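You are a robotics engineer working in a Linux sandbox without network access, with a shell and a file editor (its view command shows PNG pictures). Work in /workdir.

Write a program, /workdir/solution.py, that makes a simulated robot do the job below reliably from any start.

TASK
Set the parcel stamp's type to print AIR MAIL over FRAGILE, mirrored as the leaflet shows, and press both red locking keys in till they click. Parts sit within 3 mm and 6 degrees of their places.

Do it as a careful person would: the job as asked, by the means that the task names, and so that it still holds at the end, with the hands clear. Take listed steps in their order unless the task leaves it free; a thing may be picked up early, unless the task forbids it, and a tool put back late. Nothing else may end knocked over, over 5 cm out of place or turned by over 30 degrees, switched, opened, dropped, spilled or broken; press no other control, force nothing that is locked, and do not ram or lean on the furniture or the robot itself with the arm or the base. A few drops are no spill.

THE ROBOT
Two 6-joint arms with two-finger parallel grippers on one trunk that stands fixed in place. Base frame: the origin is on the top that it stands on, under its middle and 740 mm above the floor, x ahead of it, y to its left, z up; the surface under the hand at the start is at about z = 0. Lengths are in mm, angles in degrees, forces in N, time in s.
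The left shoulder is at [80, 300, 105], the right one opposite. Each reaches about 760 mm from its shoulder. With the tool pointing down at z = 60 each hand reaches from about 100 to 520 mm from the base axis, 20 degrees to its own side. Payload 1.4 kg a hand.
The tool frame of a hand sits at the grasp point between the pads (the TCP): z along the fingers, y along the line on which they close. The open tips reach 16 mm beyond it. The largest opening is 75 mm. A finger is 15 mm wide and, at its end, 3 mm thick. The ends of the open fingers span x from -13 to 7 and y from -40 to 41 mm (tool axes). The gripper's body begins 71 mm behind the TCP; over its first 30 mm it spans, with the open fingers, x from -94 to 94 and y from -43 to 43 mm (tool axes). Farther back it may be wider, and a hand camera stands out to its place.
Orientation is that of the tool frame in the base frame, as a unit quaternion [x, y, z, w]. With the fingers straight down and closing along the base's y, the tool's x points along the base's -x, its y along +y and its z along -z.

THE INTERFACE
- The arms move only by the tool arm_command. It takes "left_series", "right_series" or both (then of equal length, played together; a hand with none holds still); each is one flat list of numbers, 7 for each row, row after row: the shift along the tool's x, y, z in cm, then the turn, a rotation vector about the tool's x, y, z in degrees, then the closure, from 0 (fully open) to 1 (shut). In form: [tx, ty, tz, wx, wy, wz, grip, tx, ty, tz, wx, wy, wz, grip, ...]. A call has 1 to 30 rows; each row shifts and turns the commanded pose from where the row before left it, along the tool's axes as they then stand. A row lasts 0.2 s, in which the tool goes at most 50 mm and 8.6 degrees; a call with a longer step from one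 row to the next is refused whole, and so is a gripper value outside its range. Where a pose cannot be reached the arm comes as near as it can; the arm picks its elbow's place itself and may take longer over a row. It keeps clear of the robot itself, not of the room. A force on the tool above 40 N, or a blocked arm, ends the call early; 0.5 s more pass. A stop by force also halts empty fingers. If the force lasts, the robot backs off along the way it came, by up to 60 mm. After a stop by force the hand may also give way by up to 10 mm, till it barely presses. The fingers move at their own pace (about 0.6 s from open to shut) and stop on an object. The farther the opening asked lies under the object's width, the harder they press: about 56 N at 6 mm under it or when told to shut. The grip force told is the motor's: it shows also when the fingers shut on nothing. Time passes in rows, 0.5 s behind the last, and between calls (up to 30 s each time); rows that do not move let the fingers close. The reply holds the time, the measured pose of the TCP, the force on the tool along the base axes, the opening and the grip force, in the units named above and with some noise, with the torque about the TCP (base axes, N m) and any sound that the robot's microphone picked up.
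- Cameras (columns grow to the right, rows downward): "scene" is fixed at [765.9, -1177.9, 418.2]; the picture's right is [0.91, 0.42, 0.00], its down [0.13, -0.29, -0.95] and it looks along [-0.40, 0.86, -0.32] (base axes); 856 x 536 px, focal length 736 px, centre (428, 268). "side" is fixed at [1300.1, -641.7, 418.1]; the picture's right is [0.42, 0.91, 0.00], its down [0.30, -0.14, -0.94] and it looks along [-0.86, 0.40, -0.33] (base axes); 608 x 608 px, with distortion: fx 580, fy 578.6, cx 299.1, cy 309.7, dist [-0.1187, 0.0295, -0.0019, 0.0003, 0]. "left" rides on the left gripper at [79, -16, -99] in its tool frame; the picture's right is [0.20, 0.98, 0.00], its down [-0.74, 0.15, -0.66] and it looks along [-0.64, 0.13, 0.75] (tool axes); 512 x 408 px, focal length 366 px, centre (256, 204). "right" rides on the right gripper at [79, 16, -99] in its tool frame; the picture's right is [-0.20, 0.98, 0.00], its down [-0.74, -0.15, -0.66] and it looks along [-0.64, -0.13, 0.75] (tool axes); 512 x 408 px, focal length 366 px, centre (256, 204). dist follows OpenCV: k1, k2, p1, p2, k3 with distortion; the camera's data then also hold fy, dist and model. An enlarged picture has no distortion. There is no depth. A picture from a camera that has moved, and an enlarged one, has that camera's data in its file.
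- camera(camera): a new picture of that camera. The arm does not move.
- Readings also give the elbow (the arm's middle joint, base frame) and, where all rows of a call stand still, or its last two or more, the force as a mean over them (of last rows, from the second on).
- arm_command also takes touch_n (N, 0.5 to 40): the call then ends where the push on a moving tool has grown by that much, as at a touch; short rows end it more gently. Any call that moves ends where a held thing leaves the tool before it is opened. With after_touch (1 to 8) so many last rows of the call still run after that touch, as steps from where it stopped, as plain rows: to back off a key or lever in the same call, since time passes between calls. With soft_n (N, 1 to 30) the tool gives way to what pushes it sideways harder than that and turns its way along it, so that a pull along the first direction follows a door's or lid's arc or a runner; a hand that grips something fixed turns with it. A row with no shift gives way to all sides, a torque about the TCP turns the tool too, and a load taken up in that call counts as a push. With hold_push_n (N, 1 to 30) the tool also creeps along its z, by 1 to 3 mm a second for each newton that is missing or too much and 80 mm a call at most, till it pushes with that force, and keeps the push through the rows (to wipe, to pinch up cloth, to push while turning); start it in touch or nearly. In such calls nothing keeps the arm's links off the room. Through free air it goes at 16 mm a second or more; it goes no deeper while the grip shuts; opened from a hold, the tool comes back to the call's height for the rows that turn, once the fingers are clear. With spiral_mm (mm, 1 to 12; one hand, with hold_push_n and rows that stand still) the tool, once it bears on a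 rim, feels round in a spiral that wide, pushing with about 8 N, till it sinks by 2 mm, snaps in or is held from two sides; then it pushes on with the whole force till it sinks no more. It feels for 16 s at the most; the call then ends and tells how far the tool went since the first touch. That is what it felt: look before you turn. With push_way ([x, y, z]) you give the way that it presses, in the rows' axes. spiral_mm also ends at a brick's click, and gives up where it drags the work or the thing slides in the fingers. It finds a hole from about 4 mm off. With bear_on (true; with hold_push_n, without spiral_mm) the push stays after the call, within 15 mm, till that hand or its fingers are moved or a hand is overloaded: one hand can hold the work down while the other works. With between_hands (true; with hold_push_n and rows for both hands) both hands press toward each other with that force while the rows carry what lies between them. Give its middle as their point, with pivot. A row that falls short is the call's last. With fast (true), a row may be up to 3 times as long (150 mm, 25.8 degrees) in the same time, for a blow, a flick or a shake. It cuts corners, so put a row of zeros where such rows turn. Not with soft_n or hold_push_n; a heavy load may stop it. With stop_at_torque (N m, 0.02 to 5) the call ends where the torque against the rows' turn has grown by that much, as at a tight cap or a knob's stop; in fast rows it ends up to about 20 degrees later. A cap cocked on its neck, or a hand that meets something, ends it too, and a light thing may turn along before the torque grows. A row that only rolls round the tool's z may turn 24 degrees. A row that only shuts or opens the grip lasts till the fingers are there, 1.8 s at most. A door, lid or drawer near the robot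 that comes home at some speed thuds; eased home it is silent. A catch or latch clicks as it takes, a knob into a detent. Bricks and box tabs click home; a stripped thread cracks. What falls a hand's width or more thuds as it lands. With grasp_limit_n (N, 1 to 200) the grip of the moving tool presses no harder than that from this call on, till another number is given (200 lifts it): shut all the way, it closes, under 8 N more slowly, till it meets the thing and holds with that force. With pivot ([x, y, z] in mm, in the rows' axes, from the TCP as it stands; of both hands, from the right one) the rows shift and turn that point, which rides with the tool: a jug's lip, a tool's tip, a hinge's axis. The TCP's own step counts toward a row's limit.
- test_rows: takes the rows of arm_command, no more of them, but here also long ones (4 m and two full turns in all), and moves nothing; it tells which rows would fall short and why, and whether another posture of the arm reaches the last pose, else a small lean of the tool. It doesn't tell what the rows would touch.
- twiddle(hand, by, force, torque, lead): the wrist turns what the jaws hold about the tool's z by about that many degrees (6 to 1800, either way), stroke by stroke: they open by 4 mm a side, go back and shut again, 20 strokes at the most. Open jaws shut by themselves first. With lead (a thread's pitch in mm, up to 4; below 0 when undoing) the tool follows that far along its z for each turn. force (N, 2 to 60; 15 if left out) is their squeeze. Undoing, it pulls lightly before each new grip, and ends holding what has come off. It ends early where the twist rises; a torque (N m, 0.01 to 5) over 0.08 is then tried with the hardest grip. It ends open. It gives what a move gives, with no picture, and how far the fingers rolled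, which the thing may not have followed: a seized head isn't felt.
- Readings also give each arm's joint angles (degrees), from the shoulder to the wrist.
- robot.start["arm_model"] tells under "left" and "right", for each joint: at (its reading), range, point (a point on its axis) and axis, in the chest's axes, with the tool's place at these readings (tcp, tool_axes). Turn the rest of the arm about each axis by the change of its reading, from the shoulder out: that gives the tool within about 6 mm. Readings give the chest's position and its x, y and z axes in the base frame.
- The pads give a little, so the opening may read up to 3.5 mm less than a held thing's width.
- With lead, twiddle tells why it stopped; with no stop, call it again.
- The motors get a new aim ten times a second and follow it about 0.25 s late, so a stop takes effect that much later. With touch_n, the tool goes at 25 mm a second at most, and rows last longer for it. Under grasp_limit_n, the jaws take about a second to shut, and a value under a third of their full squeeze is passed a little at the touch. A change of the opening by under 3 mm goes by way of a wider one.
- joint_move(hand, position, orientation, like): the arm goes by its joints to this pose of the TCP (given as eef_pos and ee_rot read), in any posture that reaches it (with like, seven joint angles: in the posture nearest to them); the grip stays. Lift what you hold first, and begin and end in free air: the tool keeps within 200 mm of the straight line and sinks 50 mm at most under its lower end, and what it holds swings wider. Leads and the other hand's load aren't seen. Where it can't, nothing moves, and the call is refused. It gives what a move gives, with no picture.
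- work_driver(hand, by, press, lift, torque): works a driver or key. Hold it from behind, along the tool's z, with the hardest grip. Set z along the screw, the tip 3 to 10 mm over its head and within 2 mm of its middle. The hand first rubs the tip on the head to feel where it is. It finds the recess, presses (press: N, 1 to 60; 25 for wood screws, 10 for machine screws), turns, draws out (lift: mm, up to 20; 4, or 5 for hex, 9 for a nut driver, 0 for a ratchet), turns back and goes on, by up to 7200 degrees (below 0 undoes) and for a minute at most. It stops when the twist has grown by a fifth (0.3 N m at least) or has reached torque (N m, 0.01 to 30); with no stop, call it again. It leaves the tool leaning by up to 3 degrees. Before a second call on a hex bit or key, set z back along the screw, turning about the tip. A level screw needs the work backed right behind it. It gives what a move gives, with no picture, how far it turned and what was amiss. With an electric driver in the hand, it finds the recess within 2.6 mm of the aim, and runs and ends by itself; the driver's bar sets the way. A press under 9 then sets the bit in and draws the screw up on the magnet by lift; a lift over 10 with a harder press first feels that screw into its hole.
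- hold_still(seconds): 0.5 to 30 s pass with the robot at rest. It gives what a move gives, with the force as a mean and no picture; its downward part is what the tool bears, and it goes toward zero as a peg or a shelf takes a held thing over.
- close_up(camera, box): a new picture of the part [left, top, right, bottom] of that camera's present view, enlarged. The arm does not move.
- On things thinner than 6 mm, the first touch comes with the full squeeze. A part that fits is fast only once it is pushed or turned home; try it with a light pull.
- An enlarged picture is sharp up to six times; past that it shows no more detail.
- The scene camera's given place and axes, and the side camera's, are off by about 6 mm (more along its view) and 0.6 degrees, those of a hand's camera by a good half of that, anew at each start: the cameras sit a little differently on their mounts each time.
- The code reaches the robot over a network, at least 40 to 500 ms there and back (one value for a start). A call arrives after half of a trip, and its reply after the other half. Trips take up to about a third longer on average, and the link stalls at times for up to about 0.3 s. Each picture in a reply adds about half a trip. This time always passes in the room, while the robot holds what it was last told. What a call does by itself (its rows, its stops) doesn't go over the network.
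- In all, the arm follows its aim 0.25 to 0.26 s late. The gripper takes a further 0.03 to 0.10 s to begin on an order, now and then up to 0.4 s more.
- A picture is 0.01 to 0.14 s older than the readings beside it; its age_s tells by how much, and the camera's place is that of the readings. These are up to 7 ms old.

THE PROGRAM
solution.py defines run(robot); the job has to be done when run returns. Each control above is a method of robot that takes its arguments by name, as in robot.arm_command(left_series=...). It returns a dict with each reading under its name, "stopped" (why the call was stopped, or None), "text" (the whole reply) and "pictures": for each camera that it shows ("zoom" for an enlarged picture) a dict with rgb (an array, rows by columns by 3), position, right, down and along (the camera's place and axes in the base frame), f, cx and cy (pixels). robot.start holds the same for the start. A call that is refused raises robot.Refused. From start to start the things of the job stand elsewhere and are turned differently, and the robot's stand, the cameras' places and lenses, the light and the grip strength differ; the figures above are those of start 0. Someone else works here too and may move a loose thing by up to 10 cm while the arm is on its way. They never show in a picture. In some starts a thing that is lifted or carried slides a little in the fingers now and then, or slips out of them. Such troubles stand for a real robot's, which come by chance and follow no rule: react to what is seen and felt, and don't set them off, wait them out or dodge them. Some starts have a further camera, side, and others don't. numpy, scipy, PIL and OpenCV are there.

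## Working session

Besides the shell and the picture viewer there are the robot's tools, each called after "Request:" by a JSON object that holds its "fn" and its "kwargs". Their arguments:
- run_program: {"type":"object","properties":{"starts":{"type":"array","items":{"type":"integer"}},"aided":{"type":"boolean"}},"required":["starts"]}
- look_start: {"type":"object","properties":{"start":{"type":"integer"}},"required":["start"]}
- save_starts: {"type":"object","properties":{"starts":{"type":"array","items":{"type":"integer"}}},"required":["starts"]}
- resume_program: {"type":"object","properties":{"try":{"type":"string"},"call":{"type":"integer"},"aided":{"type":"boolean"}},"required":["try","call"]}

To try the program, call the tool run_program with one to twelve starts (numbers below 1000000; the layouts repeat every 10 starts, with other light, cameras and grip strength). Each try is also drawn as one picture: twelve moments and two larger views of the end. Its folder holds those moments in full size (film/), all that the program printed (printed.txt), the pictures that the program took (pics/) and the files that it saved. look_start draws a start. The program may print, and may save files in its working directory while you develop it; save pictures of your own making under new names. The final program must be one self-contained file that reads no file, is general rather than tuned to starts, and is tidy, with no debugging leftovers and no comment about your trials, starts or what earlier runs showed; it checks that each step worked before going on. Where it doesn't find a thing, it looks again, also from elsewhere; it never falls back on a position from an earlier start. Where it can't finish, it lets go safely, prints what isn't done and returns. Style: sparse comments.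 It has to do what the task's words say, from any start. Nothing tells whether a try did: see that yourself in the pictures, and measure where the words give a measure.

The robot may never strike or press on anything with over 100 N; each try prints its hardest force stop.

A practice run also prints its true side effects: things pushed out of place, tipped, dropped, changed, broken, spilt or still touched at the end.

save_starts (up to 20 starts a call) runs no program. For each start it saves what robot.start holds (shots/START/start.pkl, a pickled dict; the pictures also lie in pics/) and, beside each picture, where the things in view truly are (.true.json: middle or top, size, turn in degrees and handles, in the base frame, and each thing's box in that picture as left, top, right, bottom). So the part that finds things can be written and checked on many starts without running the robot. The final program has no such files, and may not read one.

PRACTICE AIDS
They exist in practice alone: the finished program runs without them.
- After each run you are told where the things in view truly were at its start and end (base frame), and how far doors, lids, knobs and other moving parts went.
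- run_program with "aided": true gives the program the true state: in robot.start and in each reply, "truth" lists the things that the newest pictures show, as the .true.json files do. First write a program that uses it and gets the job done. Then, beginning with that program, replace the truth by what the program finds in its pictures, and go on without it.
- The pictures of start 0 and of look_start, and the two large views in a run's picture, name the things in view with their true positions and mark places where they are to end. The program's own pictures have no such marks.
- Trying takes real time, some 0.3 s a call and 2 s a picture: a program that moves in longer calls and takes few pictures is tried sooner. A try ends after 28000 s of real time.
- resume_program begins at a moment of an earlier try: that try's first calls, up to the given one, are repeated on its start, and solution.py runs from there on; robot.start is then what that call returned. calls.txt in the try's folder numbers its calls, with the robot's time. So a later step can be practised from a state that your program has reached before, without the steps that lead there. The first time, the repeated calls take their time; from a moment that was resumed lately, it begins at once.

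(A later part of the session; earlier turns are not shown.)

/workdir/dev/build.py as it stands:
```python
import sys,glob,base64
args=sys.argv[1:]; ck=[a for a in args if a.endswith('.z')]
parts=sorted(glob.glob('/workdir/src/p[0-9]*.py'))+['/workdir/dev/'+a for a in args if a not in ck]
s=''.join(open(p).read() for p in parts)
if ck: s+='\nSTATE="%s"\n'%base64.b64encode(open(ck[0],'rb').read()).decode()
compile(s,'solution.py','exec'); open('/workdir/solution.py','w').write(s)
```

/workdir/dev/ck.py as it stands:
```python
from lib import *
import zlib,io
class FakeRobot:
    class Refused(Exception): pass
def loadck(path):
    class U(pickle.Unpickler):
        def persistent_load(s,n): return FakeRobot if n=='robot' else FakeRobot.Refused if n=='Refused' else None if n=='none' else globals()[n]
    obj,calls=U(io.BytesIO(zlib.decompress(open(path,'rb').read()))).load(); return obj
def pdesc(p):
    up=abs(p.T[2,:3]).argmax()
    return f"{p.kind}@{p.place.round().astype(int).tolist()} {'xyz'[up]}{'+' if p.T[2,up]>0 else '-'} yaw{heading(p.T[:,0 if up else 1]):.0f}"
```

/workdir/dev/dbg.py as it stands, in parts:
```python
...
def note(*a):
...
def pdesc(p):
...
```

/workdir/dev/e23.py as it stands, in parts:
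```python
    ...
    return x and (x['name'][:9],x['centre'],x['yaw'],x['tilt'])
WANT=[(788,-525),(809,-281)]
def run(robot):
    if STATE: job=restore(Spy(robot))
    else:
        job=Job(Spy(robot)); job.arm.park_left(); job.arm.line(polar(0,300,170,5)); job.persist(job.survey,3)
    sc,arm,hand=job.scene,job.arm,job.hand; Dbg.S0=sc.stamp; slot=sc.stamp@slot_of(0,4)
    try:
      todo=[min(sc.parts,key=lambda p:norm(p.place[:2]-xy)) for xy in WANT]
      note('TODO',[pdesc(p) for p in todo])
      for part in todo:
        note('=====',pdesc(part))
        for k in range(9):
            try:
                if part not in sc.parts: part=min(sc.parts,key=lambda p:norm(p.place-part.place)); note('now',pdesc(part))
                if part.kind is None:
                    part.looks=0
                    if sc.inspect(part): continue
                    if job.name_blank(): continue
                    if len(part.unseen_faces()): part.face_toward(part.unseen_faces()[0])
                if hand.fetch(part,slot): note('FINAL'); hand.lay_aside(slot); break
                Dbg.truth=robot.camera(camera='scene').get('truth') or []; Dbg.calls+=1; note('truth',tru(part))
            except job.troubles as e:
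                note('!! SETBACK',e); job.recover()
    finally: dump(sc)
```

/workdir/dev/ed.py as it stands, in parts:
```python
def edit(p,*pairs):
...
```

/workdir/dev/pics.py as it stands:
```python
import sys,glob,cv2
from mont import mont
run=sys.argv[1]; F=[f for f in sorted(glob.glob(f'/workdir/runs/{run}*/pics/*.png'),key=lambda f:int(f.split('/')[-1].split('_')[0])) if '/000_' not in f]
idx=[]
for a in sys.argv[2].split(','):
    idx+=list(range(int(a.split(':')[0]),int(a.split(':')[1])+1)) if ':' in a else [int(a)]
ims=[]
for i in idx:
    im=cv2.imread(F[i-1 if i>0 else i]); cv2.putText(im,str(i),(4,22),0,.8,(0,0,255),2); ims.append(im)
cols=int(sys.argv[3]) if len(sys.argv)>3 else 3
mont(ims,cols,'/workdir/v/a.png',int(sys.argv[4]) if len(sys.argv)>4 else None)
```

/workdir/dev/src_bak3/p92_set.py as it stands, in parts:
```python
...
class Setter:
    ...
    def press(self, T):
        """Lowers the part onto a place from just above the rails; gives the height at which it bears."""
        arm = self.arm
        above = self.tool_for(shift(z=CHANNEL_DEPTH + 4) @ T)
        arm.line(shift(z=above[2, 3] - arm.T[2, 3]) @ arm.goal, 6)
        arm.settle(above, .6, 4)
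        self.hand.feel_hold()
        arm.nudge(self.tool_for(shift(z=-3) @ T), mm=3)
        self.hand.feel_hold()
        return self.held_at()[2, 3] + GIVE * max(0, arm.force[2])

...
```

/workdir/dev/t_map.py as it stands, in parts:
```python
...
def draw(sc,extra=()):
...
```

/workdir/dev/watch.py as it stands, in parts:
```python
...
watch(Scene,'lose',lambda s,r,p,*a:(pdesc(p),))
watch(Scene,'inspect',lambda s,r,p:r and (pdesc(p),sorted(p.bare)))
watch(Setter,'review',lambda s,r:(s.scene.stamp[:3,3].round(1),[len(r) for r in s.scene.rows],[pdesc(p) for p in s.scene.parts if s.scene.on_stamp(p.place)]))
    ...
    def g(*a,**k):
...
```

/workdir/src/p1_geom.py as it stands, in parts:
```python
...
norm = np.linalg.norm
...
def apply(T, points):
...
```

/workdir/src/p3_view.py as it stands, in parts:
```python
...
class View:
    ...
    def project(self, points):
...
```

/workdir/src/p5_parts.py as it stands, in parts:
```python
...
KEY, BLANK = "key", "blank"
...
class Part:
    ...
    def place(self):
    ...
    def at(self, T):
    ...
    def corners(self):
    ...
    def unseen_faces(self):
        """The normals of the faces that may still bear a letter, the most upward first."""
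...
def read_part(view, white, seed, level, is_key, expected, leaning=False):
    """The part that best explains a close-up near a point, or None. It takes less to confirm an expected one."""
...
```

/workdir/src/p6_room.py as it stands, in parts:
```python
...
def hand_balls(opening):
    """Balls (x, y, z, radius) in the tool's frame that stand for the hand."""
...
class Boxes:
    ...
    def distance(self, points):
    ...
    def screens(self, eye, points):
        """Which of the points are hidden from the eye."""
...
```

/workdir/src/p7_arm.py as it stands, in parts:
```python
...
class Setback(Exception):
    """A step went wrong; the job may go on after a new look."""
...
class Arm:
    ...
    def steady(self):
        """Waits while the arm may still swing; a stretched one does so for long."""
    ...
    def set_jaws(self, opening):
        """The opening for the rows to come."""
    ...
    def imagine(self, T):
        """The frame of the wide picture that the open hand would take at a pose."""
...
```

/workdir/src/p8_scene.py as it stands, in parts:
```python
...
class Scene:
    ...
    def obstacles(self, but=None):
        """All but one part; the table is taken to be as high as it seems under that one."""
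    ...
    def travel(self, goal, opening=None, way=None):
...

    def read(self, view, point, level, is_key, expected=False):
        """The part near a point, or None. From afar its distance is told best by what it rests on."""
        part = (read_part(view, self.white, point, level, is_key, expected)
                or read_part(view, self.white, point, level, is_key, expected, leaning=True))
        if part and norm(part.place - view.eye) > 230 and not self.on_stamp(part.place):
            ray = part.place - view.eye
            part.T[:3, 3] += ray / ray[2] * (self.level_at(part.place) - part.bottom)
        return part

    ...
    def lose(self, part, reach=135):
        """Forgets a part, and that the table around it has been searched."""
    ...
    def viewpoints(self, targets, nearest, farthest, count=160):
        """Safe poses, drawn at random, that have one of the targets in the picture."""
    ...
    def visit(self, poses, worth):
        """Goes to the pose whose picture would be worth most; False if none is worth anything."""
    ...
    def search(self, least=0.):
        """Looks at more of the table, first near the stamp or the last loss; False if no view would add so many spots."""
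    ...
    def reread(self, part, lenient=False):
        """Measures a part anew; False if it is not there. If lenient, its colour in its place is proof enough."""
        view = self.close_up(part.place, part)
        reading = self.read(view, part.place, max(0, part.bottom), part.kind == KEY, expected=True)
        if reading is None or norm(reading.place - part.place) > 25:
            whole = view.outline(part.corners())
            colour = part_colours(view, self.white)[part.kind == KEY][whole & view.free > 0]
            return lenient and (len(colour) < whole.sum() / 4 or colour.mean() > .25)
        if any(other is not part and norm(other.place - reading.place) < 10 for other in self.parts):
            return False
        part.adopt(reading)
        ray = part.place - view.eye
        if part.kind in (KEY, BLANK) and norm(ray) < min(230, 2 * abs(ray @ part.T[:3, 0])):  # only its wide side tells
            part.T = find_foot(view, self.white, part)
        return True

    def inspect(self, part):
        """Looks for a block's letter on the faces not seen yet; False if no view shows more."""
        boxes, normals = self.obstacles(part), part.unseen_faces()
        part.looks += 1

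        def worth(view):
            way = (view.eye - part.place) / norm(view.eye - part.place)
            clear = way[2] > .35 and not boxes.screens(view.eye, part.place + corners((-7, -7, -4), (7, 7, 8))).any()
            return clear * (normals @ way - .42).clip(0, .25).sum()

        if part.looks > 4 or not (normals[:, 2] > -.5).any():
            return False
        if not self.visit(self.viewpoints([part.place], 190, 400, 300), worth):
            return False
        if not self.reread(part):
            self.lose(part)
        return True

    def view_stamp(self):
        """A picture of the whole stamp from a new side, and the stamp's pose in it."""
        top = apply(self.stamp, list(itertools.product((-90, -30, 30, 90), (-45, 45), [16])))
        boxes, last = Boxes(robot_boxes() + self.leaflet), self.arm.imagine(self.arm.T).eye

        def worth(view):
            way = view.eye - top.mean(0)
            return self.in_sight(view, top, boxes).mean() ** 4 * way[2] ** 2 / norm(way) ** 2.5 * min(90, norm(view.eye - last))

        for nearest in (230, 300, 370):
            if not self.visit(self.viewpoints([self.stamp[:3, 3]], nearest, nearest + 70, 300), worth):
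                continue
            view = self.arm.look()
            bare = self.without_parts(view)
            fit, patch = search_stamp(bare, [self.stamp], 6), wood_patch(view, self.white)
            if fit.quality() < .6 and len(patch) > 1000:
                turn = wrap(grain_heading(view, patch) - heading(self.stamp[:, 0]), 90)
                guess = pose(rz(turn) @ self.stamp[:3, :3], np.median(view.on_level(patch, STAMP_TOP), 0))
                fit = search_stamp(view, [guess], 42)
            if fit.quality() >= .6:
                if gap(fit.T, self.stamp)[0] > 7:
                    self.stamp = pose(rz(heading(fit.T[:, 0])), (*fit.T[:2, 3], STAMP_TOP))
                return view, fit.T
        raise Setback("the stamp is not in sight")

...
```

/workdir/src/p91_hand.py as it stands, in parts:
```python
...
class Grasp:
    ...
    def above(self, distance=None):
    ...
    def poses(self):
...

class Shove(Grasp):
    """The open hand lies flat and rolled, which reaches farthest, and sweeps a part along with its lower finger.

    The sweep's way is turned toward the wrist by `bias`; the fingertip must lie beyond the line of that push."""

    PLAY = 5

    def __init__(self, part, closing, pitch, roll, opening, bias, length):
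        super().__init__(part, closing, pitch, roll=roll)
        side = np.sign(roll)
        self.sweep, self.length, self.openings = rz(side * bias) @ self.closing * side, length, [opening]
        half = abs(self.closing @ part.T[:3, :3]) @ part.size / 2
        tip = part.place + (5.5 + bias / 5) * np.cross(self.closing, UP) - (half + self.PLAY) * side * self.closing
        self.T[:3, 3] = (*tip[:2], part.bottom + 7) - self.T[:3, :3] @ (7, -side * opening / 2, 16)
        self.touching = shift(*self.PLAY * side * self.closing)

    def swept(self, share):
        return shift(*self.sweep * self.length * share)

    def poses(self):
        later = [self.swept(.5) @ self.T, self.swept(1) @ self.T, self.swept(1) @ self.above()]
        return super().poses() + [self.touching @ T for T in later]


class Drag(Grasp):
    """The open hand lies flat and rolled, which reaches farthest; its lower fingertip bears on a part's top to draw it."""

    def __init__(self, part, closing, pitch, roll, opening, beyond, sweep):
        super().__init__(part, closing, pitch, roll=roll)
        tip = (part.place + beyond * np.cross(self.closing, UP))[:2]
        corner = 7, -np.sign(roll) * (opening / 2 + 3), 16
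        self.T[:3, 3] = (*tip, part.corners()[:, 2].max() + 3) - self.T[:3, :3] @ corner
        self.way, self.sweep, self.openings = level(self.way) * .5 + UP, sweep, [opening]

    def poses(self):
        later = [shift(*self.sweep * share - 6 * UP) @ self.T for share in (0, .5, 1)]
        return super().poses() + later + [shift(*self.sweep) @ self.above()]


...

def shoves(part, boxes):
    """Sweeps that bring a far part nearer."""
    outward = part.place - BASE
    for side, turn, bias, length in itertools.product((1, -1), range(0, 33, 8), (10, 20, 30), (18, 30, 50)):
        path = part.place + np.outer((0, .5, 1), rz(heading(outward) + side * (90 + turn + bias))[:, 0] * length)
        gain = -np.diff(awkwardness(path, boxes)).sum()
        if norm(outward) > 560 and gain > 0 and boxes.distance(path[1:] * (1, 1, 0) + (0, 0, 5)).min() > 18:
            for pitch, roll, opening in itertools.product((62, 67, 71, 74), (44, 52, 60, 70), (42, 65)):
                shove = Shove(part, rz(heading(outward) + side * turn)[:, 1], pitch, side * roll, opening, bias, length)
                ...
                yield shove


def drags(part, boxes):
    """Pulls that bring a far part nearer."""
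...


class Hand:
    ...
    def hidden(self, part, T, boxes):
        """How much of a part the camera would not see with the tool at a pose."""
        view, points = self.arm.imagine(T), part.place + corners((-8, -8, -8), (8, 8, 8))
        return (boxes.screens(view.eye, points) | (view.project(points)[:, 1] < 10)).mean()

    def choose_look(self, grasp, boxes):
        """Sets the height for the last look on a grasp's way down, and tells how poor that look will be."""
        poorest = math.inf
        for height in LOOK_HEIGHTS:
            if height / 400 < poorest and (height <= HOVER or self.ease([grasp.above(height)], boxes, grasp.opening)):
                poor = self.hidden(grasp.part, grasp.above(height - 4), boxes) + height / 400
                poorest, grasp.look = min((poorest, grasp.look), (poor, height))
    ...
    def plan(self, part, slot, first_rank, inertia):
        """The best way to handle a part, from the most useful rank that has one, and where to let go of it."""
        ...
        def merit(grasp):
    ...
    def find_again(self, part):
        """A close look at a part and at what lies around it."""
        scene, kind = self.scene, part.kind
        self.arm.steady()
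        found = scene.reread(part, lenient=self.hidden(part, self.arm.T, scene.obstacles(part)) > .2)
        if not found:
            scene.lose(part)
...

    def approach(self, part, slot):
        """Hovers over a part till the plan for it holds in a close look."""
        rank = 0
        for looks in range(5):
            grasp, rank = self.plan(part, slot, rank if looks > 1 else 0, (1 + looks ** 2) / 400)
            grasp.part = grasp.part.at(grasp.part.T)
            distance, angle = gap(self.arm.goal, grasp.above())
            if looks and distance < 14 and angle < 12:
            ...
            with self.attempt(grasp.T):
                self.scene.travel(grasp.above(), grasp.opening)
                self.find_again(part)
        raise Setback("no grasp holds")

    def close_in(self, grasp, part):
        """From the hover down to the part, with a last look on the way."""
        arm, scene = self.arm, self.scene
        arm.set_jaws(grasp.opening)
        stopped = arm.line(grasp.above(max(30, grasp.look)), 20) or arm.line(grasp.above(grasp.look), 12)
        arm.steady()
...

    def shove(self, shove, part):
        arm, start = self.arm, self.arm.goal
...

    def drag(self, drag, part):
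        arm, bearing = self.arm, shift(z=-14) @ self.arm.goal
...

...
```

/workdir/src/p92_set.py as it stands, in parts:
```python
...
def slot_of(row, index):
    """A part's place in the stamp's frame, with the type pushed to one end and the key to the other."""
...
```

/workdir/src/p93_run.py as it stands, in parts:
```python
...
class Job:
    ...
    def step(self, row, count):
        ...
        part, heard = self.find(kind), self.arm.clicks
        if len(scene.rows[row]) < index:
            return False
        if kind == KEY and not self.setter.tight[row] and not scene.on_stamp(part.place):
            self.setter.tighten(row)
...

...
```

```bash
cd /workdir/runs/043_start52; ls | head; ls pics | wc -l; cut -c1-220 printed.txt | head -120
```

```text
calls.txt
film
film.png
log.pkl
pics
printed.txt
solution.py
94
[0 c149 0s] TODO ['R@[788, -525, 11] z+ yaw51', 'key@[809, -281, 14] y+ yaw-71']
[0 c149 0s] ===== R@[788, -525, 11] z+ yaw51
[0 c150 1s] plan R rank3 final=False b1.80 p80>80 o70 e0.8 look20 DRAG -135 L60 turn4 [-20.  77.  34. -11.  83.  54.]
[1 c155 2s] reread True R@[785, -526, 13] z+ yaw51 2.7
[2 c157 3s] plan R rank3 final=False b2.28 p80>80 o70 e0.6 look20 DRAG -135 L60 turn4 [-20.  79.  30.  -9.  83.  54.]
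[3 c161 3s] reread True R@[787, -526, 14] z+ yaw51 3.2
[3 c166 3s] drag R@[733, -554, 14] z+ yaw51 r 720
[3 c167 3s] truth ('letter r ', [720.0, -544.0, 12.0], 46.0, 0)
[3 c168 11s] plan R rank3 final=False b1.87 p74>74 o45 e2.0 look9 DRAG -120 L60 turn14 [-28.  70.  47.  -9.  69.  64.]
[4 c171 12s] reread True R@[743, -551, 13] z+ yaw45 2.1
[5 c173 17s] plan R rank3 final=False b1.92 p74>74 o45 e2.0 look9 DRAG -120 L60 turn4 [-25.  68.  51. -13.  81.  68.]
[6 c177 17s] reread True R@[742, -548, 14] z+ yaw45 3.3
[6 c182 17s] drag R@[696, -587, 14] z+ yaw45 r 697
[6 c183 17s] truth ('letter r ', [680.0, -579.0, 12.0], 45.0, 0)
[6 c184 22s] plan R rank2 final=False b-1.43 p53>53 o39 e1.5 look9 LOOSE skew19 [-24.  68.  35.  24.  98.  30.] [-140.    0.]
[7 c188 22s] reread True R@[703, -585, 13] z+ yaw44 2.7
[8 c190 25s] plan R rank2 final=False b-1.62 p55>55 o39 e1.3 look9 LOOSE skew22 [-25.  67.  39.  19.  93.  30.] [-140.    0.]
[9 c194 26s] reread True R@[703, -591, 13] z+ yaw37 2.8
[9 c199 26s] check_hold 0 15.0 [ 5.5 -0.  18.4] [ 0.  0. 90.]
[9 c201 26s] check_hold 0 15.1 [ 5.5 -0.  18.4] [ 0.  1. 89.]
[9 c204 26s] put_down R@[565, -587, 11] z+ yaw44
[9 c205 26s] truth ('letter r ', [548.0, -574.0, 12.0], 46.0, 0)
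[9 c206 26s] plan R rank1 final=False b0.00 p46>31 o32 e2.0 look9
[10 c209 26s] reread True R@[570, -581, 11] z+ yaw45 0.9
[11 c211 26s] plan R rank1 final=False b0.00 p46>31 o32 e2.0 look9
[12 c214 27s] reread True R@[569, -581, 11] z+ yaw45 0.8
[13 c220 27s] check_hold 1.85 14.9 [ 1.6  0.1 24.4] [ 0. -0. 90.]
[14 c223 27s] check_hold 1.85 14.9 [ 1.7  0.1 24.4] [-0. 15. 75.]
[14 c226 27s] put_down R@[357, -490, 11] z+ yaw45
[14 c227 27s] truth ('letter r ', [334.0, -481.0, 12.0], 46.0, 0)
[14 c228 27s] plan R rank0 final=True b0.15 p24>24 o36 e2.0 look9
[15 c231 27s] reread True R@[353, -486, 9] z+ yaw46 -1.1
[16 c233 27s] plan R rank0 final=True b0.15 p24>24 o36 e2.0 look9
[17 c236 27s] reread True R@[354, -485, 10] z+ yaw45 -0.6
[18 c241 27s] check_hold 1.82 19.4 [ 0.9  0.3 18. ] [-0.  0. 90.]
[18 c241 27s] FINAL
[19 c244 28s] check_hold 1.82 19.4 [ 0.9  0.3 18. ] [ 0. -0. 90.]
[19 c247 28s] put_down R@[352, -485, 11] z+ yaw46
[19 c247 28s] ===== key@[809, -281, 14] y+ yaw-71
[19 c248 29s] plan key rank3 final=False b1.82 p80>80 o45 e1.1 look110 DRAG -135 L60 turn14 [ -7.  81.  31. -11.  68.  78.]
[20 c251 30s] reread True key@[809, -281, 14] y+ yaw-71 0.0
[21 c253 31s] plan key rank3 final=False b1.82 p80>80 o45 e1.1 look110 DRAG -135 L60 turn14 [ -7.  81.  31. -11.  68.  78.]
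[22 c256 31s] reread False key@[809, -281, 14] y+ yaw-71 0.0
[22 c257 31s] !! SETBACK the part is not between the fingers
[22 c257 31s] recover None
[22 c258 33s] plan key rank3 final=False b1.24 p80>80 o70 e1.4 look110 DRAG -150 L60 turn14 [ -7.  78.  35. -12.  68.  78.]
[23 c261 33s] reread True key@[809, -281, 14] y+ yaw-71 0.0
[24 c263 35s] plan key rank3 final=False b1.24 p80>80 o70 e1.4 look110 DRAG -150 L60 turn14 [ -7.  78.  35. -12.  68.  78.]
[25 c266 35s] reread True key@[809, -281, 14] y+ yaw-71 0.0
[25 c273 35s] drag key@[758, -313, 14] y+ yaw-71 r 698
[25 c274 35s] truth ('letter m ', [589.0, -278.0, 12.0], -148.0, 0)
[25 c275 46s] plan key rank3 final=False b3.87 p74>74 o45 e2.0 look9 DRAG -150 L60 turn14 [ -9.  63.  60. -16.  69.  64.]
[26 c278 46s] reread False key@[758, -313, 14] y+ yaw-71 0.0
[26 c278 46s] lose key@[758, -313, 14] y+ yaw-71
[28 c280 46s] !! SETBACK the part is not where it was
[28 c281 46s] recover None
[28 c281 46s] now M@[612, -282, 11] z+ yaw-148
[28 c282 47s] plan M rank1 final=False b0.00 p46>31 o32 e2.0 look9
[29 c286 47s] reread True M@[609, -280, 11] z+ yaw-149 0.3
[30 c287 48s] reread True L@[565, -294, 10] z+ yaw-41 -0.9
[31 c289 48s] plan M rank1 final=False b0.00 p46>31 o32 e2.0 look9
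[32 c293 48s] reread True M@[609, -283, 10] z+ yaw-149 -0.3
[33 c297 48s] check_hold 1.87 14.8 [ 0.5  0.4 23.2] [ 0. -1. 90.]
[34 c300 49s] check_hold 1.86 14.8 [ 0.5  0.4 23.3] [  0. -16.  74.]
[34 c303 49s] put_down M@[431, -444, 11] z+ yaw-59
[34 c304 49s] truth ('letter m ', [408.0, -440.0, 12.0], -59.0, 0)
[34 c305 49s] plan M rank0 final=True b0.15 p24>24 o36 e2.0 look9
[35 c308 49s] reread True M@[429, -445, 9] z+ yaw-60 -1.9
[37 c311 50s] plan M rank0 final=True b0.15 p24>24 o36 e2.0 look9
[38 c314 50s] reread True M@[428, -446, 9] z+ yaw-60 -1.2
[39 c320 50s] check_hold 1.83 19.1 [ 2.2  0.2 18.4] [ 1.  0. 90.]
[39 c320 50s] FINAL
[40 c323 50s] check_hold 1.83 19.1 [ 2.1  0.2 18.5] [ 1.  0. 90.]
[40 c326 50s] put_down M@[428, -446, 11] z+ yaw-60
```

```bash
cd /workdir/dev; python3 pics.py 043_start52 20:28 3 500; cat lib.py | head -40; ls ../runs/043_start52/pics | head -5
```

```text
import glob,pickle,json,sys,time,os
for _f in sorted(glob.glob('/workdir/src/p[0-9]*.py')): exec(compile(open(_f).read(),_f,'exec'))
from util import load,dataset
from mont import mont
np.set_printoptions(precision=2,suppress=True,linewidth=170)
def rgb(v): return np.clip(np.exp(v.log)-10,0,255).astype(np.uint8)
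def show(v,T,S,col=(0,255,0),im=None,k=1):
    im=cv2.resize(rgb(v),None,fx=k,fy=k,interpolation=cv2.INTER_CUBIC) if im is None else im
    for a,b,*_ in S:
        P=apply(T,[a,b])
        if ((P-v.eye)@v.T[:3,2]).min()<10: continue
        p,q=(v.project(P)+.5)*k-.5
        if max(abs(p).max(),abs(q).max())<1e4: cv2.line(im,tuple((p*16).astype(int)),tuple((q*16).astype(int)),col,1,cv2.LINE_AA,4)
    return im
def box_lines(sz):
    h=np.array(sz)/2; S=[]
    for i in range(3):
        for u in (-1,1):
            for v in (-1,1): S.append([np.roll([-1,u,v],i)*h,np.roll([1,u,v],i)*h])
    return np.array(S)
def out(ims,cols,w=None,name='a'): mont([np.ascontiguousarray(i[:,:,::-1]) for i in ims],cols,f'/workdir/v/{name}.png',w)
def mask_hand(v,cal,grow=4):
    T=v.T@inv(cal.mount)
    for h in finger_hulls(v.opening)+[corners((-94,-43,-84),(7,43,-64))]: v.hide(apply(T,h),grow)
def loadrun(run):
    L=pickle.load(open(run+'/log.pkl','rb')); F=[f for f in sorted(glob.glob(run+'/pics/*.png'),key=lambda f:int(f.split('/')[-1].split('_')[0])) if '/000_' not in f]
    if len(F)==len(L['log'])+1: F=F[1:]
    assert len(F)==len(L['log']),(len(F),len(L['log']))
    for e,f in zip(L['log'],F): e['file']=f
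    return L
def mkview(e,T=None):
    v=View(load(e['file']),e['open']); v.T=e['T'] if T is None else T; v.hand=v.T@inv(e['T'])@e['hand']
    for hull in finger_hulls(v.opening)+[corners((-94,-43,-84),(7,43,-64))]: v.hide(apply(v.hand,hull),3*v.f/366)
    return v
179_right.json
179_right.png
186_zoom.json
186_zoom.png
187_right.json
```

View /workdir/v/a.png

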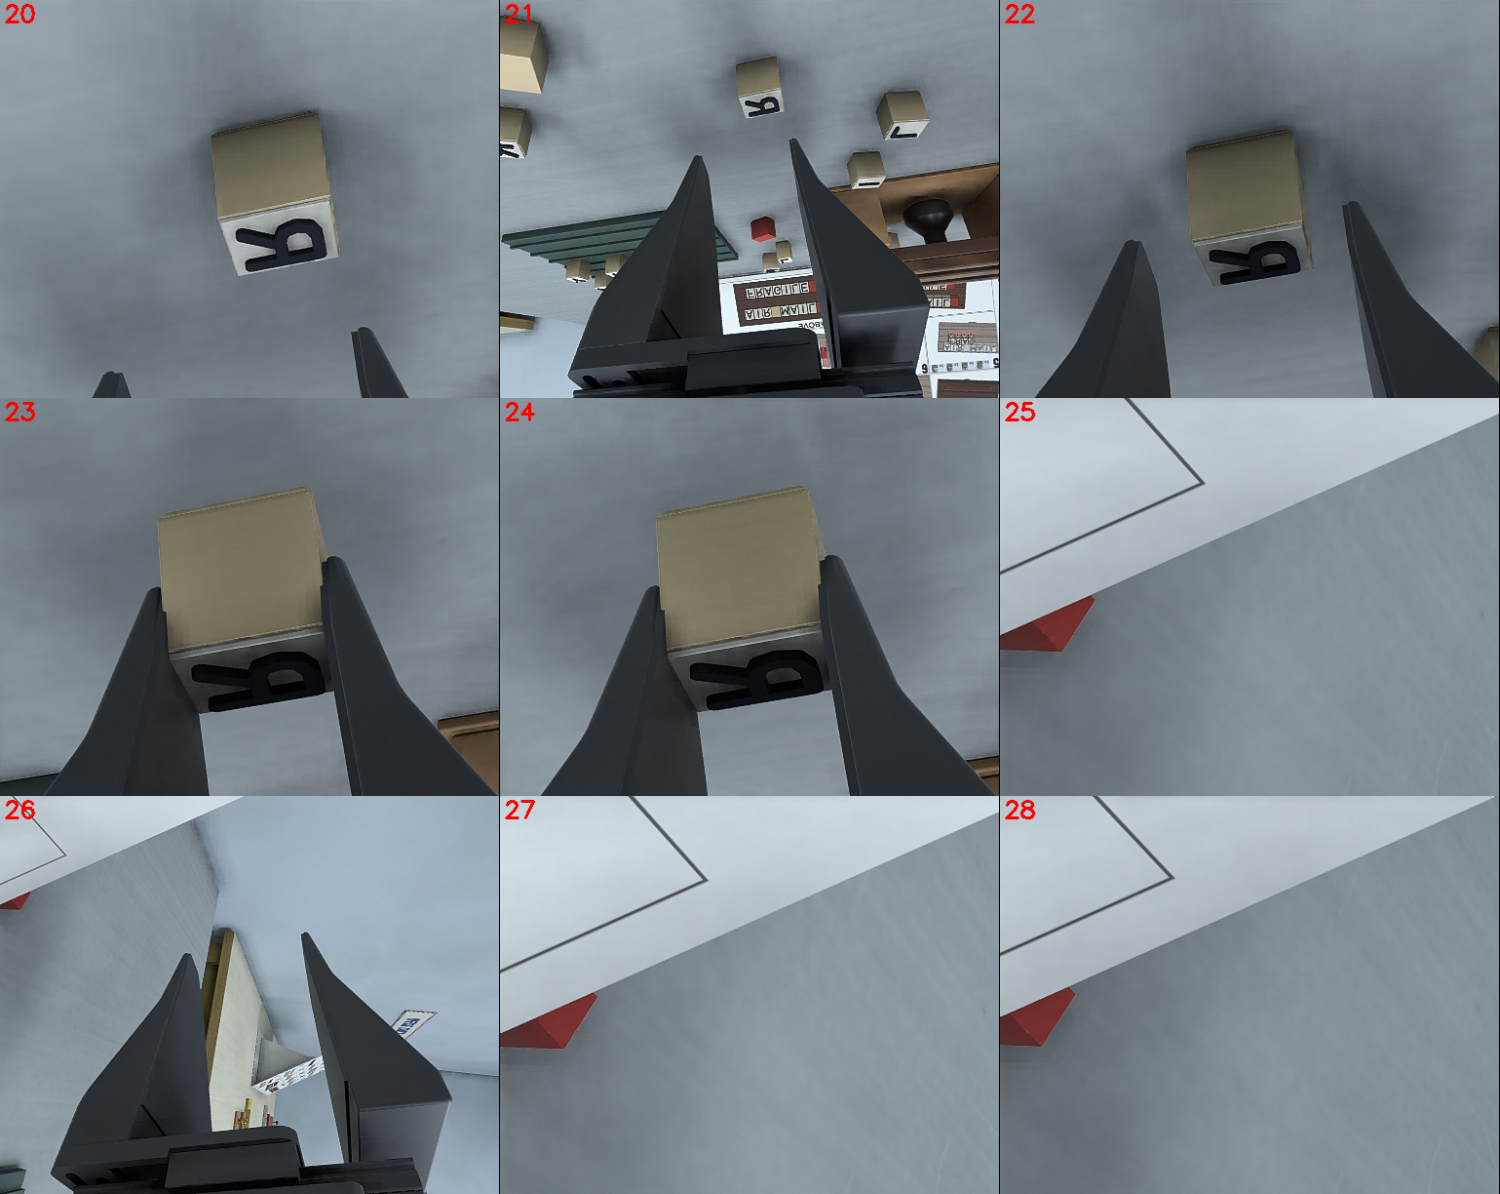

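```bash
cd /workdir/dev; ls ../shots | tr '\n' ' '; ls ../runs/043_start52/film | head -20; cat t_map.py | head -50
```

```text
0 1 10 11 12 13 14 15 16 17 18 19 2 3 4 5 52 6 62 7 72 8 82 9 92 00_0s.png
01_32s.png
02_56s.png
03_91s.png
04_121s.png
05_153s.png
06_193s.png
07_247s.png
08_301s.png
09_362s.png
10_425s.png
11_499s.png
from ck import *
def draw(sc,extra=()):
    im=np.full((900,900,3),255,np.uint8); f=lambda P:np.c_[450-(P[:,1]+250)*.9,850-P[:,0]*.9].round().astype(np.int32)
    for T,lo,hi in sc.obstacles().boxes: cv2.polylines(im,[cv2.convexHull(f(apply(T,corners(lo,hi))))],True,(0,0,0))
    for p in sc.parts: cv2.putText(im,str(p.kind)[:2],tuple(f(p.place[None])[0]+(10,0)),0,.5,(0,0,255))
    cv2.circle(im,tuple(f(BASE[None])[0]),int(700*.9),(0,200,0))
    for B in extra:
        for b,c in zip(B,f(B)): cv2.circle(im,tuple(c),max(1,int(b[3]*.9)),(255,0,0))
    cv2.imwrite('/workdir/v/a.png',im)
if __name__=='__main__':
    job=loadck(sys.argv[1]); sc,arm,hand=job.scene,job.arm,job.hand; arm.allows=lambda *a:True
    p=max(sc.parts,key=lambda p:norm(p.place-BASE)); g,r=hand.plan(p,sc.stamp@slot_of(0,4),0,1/400)
    B=hand_balls(g.opening); ex=[]
    for T in g.poses()[::3]:
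        _,pts,ax=chain(ik(T)); ex+=[np.c_[apply(T,B[:,:3]),B[:,3]]]; print(sc.obstacles(p).clearance(ik(T),B),arm.slack(T))
    draw(sc,ex)
```

```bash
cd /workdir/dev; export OMP_NUM_THREADS=1; python3 - <<'E'
from t_map import *
job=loadck('../runs/041_start52/ck_0149.z'); sc,arm,hand=job.scene,job.arm,job.hand; arm.allows=lambda *a:True
p=min(sc.parts,key=lambda p:norm(p.place[:2]-(809,-281))); g,r=hand.plan(p,sc.stamp@slot_of(0,4),0,1/400)
B=hand_balls(g.opening); ex=[]
for T in g.poses()[:1]:
    ex+=[np.c_[apply(T,B[:,:3]),B[:,3]]]
draw(sc,ex)
a=cv2.imread('/workdir/v/a.png'); b=cv2.imread(glob.glob('../shots/52/pics/*scene.png')[0])
b=cv2.resize(b,None,fx=900/b.shape[0]*.7,fy=900/b.shape[0]*.7); c=np.full((900,b.shape[1],3),255,np.uint8); c[:b.shape[0]]=b
cv2.imwrite('/workdir/v/a.png',np.hstack([a,c]))
print(sc.leaflet[0][0][:3,3], [pdesc(p) for p in sc.parts])
E
```

```text
[ 599.53 -145.08    0.  ] ['L@[332, -401, 11] z+ yaw34', 'I@[384, -368, 11] z+ yaw33', 'L@[568, -295, 11] z+ yaw-42', 'T@[655, -467, 20] z+ yaw-46', 'M@[612, -282, 11] z+ yaw-148', 'Y@[689, -501, 20] z+ yaw-46', 'P@[729, -462, 20] z+ yaw-46', 'key@[516, -364, 10] z+ yaw72', 'E@[148, 16, 11] z+ yaw-47', 'A@[354, -108, 11] z+ yaw33', 'A@[372, 31, 11] z+ yaw156', 'F@[483, -94, 11] z+ yaw-50', 'R@[448, -586, 11] z+ yaw-162', 'None@[388, -583, 11] z+ yaw108', 'A@[155, -168, 11] z+ yaw-65', 'I@[297, -172, 11] z+ yaw158', 'None@[284, -306, 11] z+ yaw51', 'None@[492, -189, 11] z+ yaw89', 'R@[788, -525, 11] z+ yaw51', 'key@[809, -281, 14] y+ yaw-71']
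```

View /workdir/v/a.png

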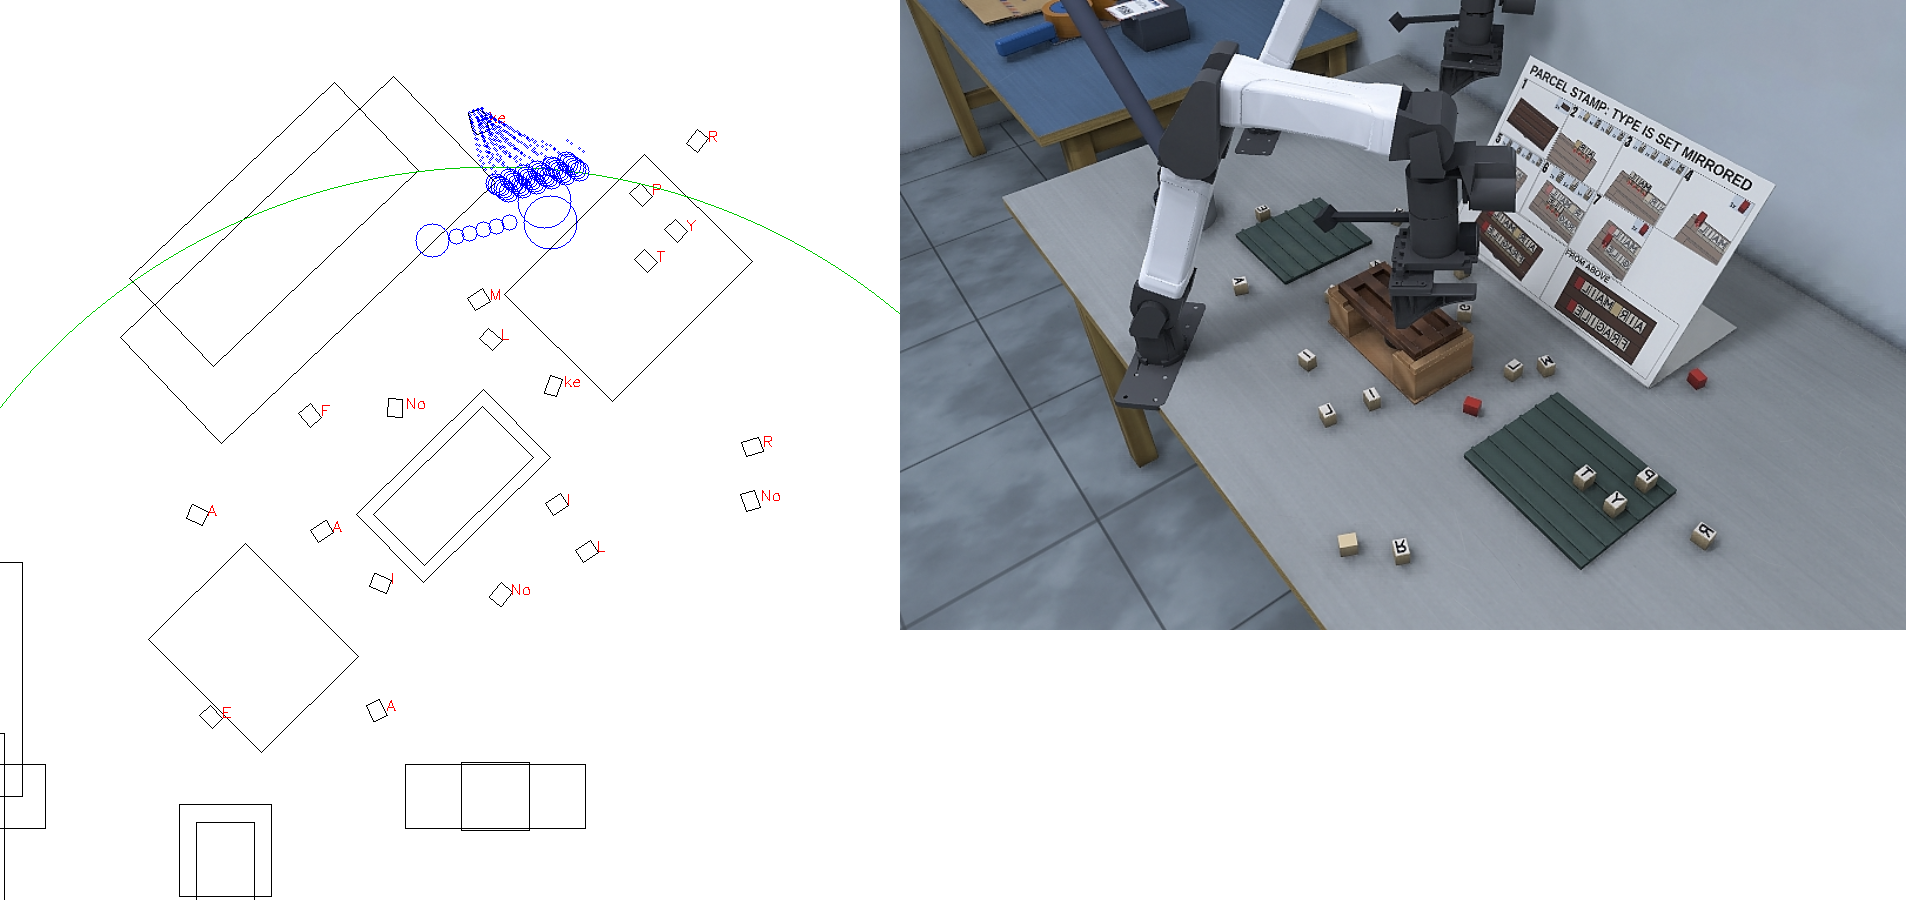

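```bash
cd /workdir/dev; cp -r ../src src_bak7; cat ed.py; python3 - <<'E'
import re
from ed import edit
s=open('/workdir/src/p91_hand.py').read()
a=s.index('class Shove(Grasp):'); b=s.index('class Drag(Grasp):'); s=s[:a]+s[b:]
a=s.index('def shoves(part, boxes):'); b=s.index('def drags(part, boxes):'); s=s[:a]+s[b:]
a=s.index('    def shove(self, shove, part):'); b=s.index('    def drag(self, drag, part):'); s=s[:a]+s[b:]
open('/workdir/src/p91_hand.py','w').write(s)
edit('p91',
('''        view, points = self.arm.imagine(T), part.place + corners((-8, -8, -8), (8, 8, 8))
        return (boxes.screens(view.eye, points) | (view.project(points)[:, 1] < 10)).mean()
''','''        view, points = self.arm.imagine(T), part.place + corners((-8, -8, -8), (8, 8, 8))
        return (boxes.screens(view.eye, points) | (abs(view.project(points) - view.c) > view.c - 10).any(1)).mean()

    def confirm(self, part, lenient=False):
        """Measures a part anew, if it shows from here; False if it is gone."""
        self.arm.steady()
        hidden = self.hidden(part, self.arm.T, self.scene.obstacles(part))
        return hidden > .7 or self.scene.reread(part, lenient or hidden > .2)
'''),
('''        self.arm.steady()
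        found = scene.reread(part, lenient=self.hidden(part, self.arm.T, scene.obstacles(part)) > .2)
''','''        found = self.confirm(part)
'''),
('''        rank = 0
        for looks in range(5):
            grasp, rank = self.plan(part, slot, rank if looks > 1 else 0, (1 + looks ** 2) / 400)
            grasp.part = grasp.part.at(grasp.part.T)
''','''        scene, rank = self.scene, 0
        for looks in range(6):
            grasp, rank = self.plan(part, slot, rank if looks > 1 else 0, (1 + looks ** 2) / 400)
            grasp.part = grasp.part.at(grasp.part.T)
            if not looks and self.hidden(part, grasp.above(grasp.look), scene.obstacles(part)) > .5 and scene.examine(part):
                if part not in scene.parts:
                    raise Setback("the part is not where it was")
                continue
'''),
('''                self.scene.travel(grasp.above(), grasp.opening)
                self.find_again(part)''','''                scene.travel(grasp.above(), grasp.opening)
                self.find_again(part)'''),
('''        arm, scene = self.arm, self.scene
        arm.set_jaws(grasp.opening)
''','''        arm = self.arm
        arm.set_jaws(grasp.opening)
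'''),
('''        arm.steady()
        try:
            if stopped or not scene.reread(part, lenient=True):''','''        try:
            if stopped or not self.confirm(part, lenient=True):'''))
edit('p8',
('''    def read(self, view, point, level, is_key, expected=False):
        """The part near a point, or None. From afar its distance is told best by what it rests on."""
        part = (read_part(view, self.white, point, level, is_key, expected)
                or read_part(view, self.white, point, level, is_key, expected, leaning=True))
''','''    def read(self, view, point, level, is_key, expected=None):
        """The part near a point, or None. From afar its distance is told best by what it rests on."""
        part = read_part(view, self.white, point, level, is_key, bool(expected))
        if not part and self.obstacles(expected).distance(point[None])[0] < 28:
            part = read_part(view, self.white, point, level, is_key, bool(expected), leaning=True)
'''),
('part.kind == KEY, expected=True)','part.kind == KEY, part)'),
('''    def inspect(self, part):
        """Looks for a block's letter on the faces not seen yet; False if no view shows more."""
        boxes, normals = self.obstacles(part), part.unseen_faces()
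        part.looks += 1

        def worth(view):
            way = (view.eye - part.place) / norm(view.eye - part.place)
            clear = way[2] > .35 and not boxes.screens(view.eye, part.place + corners((-7, -7, -4), (7, 7, 8))).any()
            return clear * (normals @ way - .42).clip(0, .25).sum()

        if part.looks > 4 or not (normals[:, 2] > -.5).any():
            return False
        if not self.visit(self.viewpoints([part.place], 190, 400, 300), worth):
            return False
        if not self.reread(part):
            self.lose(part)
        return True
''','''    def examine(self, part, normals=None):
        """Measures a part from where nothing hides it, or some faces of it; False if there is no such view."""
        boxes, half = self.obstacles(part), 7 if normals is not None else 14
        around = part.place + corners((-half, -half, -4 * (half == 7)), (half, half, 8))

        def worth(view):
            ray = view.eye - part.place
            way = ray / norm(ray)
            if way[2] < .35 or boxes.screens(view.eye, around).any():
                return 0
            return min(way[2], .7) / (ray @ ray) if normals is None else (normals @ way - .42).clip(0, .25).sum()

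        if not self.visit(self.viewpoints([part.place], 190, 400, 300), worth):
            return False
        if not self.reread(part):
            self.lose(part)
        return True

    def inspect(self, part):
        """Looks for a block's letter on the faces not seen yet; False if no view shows more."""
        part.looks += 1
        normals = part.unseen_faces()
        return part.looks <= 4 and (normals[:, 2] > -.5).any() and self.examine(part, normals)
'''))
E
sed -i "s/^watch(Scene,'inspect'/watch(Scene,'examine',lambda s,r,p,n=None:n is None and (r,pdesc(p)))\nwatch(Scene,'inspect'/" watch.py; grep -n "Shove\|shove" ../src/*.py watch.py dbg.py
```

```text
def edit(p,*pairs):
    import glob
    p=glob.glob('/workdir/src/'+p+'*.py')[0] if '/' not in p and '.' not in p else p
    s=open(p).read()
    for a,b in pairs:
        assert s.count(a)==1,(a,s.count(a)); s=s.replace(a,b)
    open(p,'w').write(s)
```

```bash
cd /workdir/dev; python3 - <<'E'
from ed import edit
s=open('/workdir/src/p8_scene.py').read()
a=s.index('    def examine(self'); b=s.index('    def view_stamp(self)')
s=s[:a]+'''    def examine(self, part, merit=lambda way, distance: min(way[2], .7) / distance ** 2):
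        """Measures a part from a place where nothing hides it; False if there is no such place."""
        boxes = self.obstacles(part)
        core, rim = (part.place + corners((-half, -half, -4), (half, half, 8)) for half in (7, 16))

        def worth(view):
            ray = view.eye - part.place
            if ray[2] < .35 * norm(ray) or boxes.screens(view.eye, core).any():
                return 0
            return (1.5 - boxes.screens(view.eye, rim).mean()) * merit(ray / norm(ray), norm(ray))

        if not self.visit(self.viewpoints([part.place], 190, 400, 300), worth):
            return False
        if not self.reread(part):
            self.lose(part)
        return True

    def inspect(self, part):
        """Looks for a block's letter on the faces not seen yet; False if no view shows more."""
        normals = part.unseen_faces()
        part.looks += 1
        if part.looks > 4 or not (normals[:, 2] > -.5).any():
            return False
        return self.examine(part, lambda way, _: (normals @ way - .42).clip(0, .25).sum())

'''+s[b:]
open('/workdir/src/p8_scene.py','w').write(s)
edit('p93',('''        if len(scene.rows[row]) < index:
            return False
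''','''        if len(scene.rows[row]) < index or part.setbacks and scene.examine(part) and part not in scene.parts:
            return False
'''))
edit('/workdir/dev/e23.py',("WANT=[(788,-525),(809,-281)]","WANT=[(809,-281)]"),("if part not in sc.parts: part=min(sc.parts,key=lambda p:norm(p.place-part.place)); note('now',pdesc(part))",
"""while not any(p.kind==part.kind and norm(p.place-part.place)<150 for p in sc.parts) and sc.search(.3): pass
                if part not in sc.parts: part=min(sc.parts,key=lambda p:norm(p.place-part.place)); note('now',pdesc(part))"""))
E
python3 build.py dbg.py watch.py e23.py ../runs/041_start52/ck_0149.z
```

```text
(no output)
```

Request:
{"fn": "resume_program", "kwargs": {"try": "041_start52", "call": 149, "aided": true}}

```text
start 52: the program ran to its end; ended at 244 s after 4 calls; force stops 0; side effects: none; picture: runs/044_start52/film.png
truly, at the start (base frame, mm): letter a type block middle [349.0, 30.0, 12.0], turned 157.0 degrees; letter a type block middle [334.0, -106.0, 12.0], turned 34.0 degrees; letter a type block middle [137.0, -168.0, 12.0], turned -65.0 degrees; letter i type block middle [267.0, -306.0, 12.0], turned -128.0 degrees; letter i type block middle [278.0, -172.0, 12.0], turned 158.0 degrees; letter i type block middle [364.0, -364.0, 12.0], turned 33.0 degrees; letter r type block middle [763.0, -520.0, 12.0], turned 51.0 degrees; letter r type block middle [428.0, -580.0, 12.0], turned -161.0 degrees; blank type block middle [369.0, -578.0, 11.0], turned -72.0 degrees; letter m type block middle [589.0, -278.0, 12.0], turned -148.0 degrees; letter l type block middle [312.0, -397.0, 12.0], turned 35.0 degrees; letter l type block middle [545.0, -291.0, 12.0], turned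 -41.0 degrees; letter f type block middle [463.0, -92.0, 12.0], turned -50.0 degrees; letter g type block middle [473.0, -187.0, 12.0], turned -91.0 degrees; letter e type block middle [128.0, 12.0, 12.0], turned -47.0 degrees; locking key middle [494.0, -360.0, 10.0], turned -108.0 degrees
truly, at the end (base frame, mm): letter a type block middle [349.0, 30.0, 12.0], turned 157.0 degrees; letter a type block middle [334.0, -106.0, 12.0], turned 34.0 degrees; letter a type block middle [137.0, -168.0, 12.0], turned -65.0 degrees; letter i type block middle [267.0, -306.0, 12.0], turned -128.0 degrees; letter i type block middle [278.0, -172.0, 12.0], turned 158.0 degrees; letter i type block middle [364.0, -364.0, 12.0], turned 33.0 degrees; letter r type block middle [763.0, -520.0, 12.0], turned 51.0 degrees; letter r type block middle [428.0, -580.0, 12.0], turned -161.0 degrees; blank type block middle [369.0, -578.0, 11.0], turned -72.0 degrees; letter m type block middle [589.0, -278.0, 12.0], turned -148.0 degrees; letter l type block middle [312.0, -397.0, 12.0], turned 35.0 degrees; letter l type block middle [545.0, -291.0, 12.0], turned -41.0 degrees; letter f type block middle [463.0, -92.0, 12.0], turned -50.0 degrees; letter g type block middle [473.0, -187.0, 12.0], turned -91.0 degrees; letter e type block middle [128.0, 12.0, 12.0], turned -47.0 degrees; locking key middle [494.0, -360.0, 10.0], turned -108.0 degrees
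[0 c149 0s] TODO ['key@[809, -281, 14] y+ yaw-71']
[0 c149 0s] ===== key@[809, -281, 14] y+ yaw-71
[0 c150 2s] plan key rank3 final=False b1.82 p80>80 o45 e1.1 look75 DRAG -135 L60 turn14 [ -7.  81.  31. -11.  68.  78.]
[1 c153 2s] reread True key@[816, -279, 10] z+ yaw33 0.0
[1 c153 2s] examine True key@[816, -279, 10] z+ yaw33
[1 c153 3s] ! plan the part is out of reach
[1 c153 3s] !! SETBACK the part is out of reach
[1 c153 3s] recover None
[1 c153 5s] ! plan the part is out of reach
[1 c153 5s] !! SETBACK the part is out of reach
[1 c153 5s] recover None
[1 c153 6s] ! plan the part is out of reach
[1 c153 6s] !! SETBACK the part is out of reach
[1 c153 6s] recover None
[1 c153 7s] ! plan the part is out of reach
[1 c153 7s] !! SETBACK the part is out of reach
[1 c153 7s] recover None
[1 c153 9s] ! plan the part is out of reach
[1 c153 9s] !! SETBACK the part is out of reach
[1 c153 9s] recover None
[1 c153 10s] ! plan the part is out of reach
[1 c153 10s] !! SETBACK the part is out of reach
[1 c153 10s] recover None
[1 c153 11s] ! plan the part is out of reach
[1 c153 11s] !! SETBACK the part is out of reach
[1 c153 11s] recover None
[1 c153 12s] ! plan the part is out of reach
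[1 c153 12s] !! SETBACK the part is out of reach
[1 c153 12s] recover None
[1 c153 14s] ! plan the part is out of reach
[1 c153 14s] !! SETBACK the part is out of reach
[1 c153 14s] recover None
```

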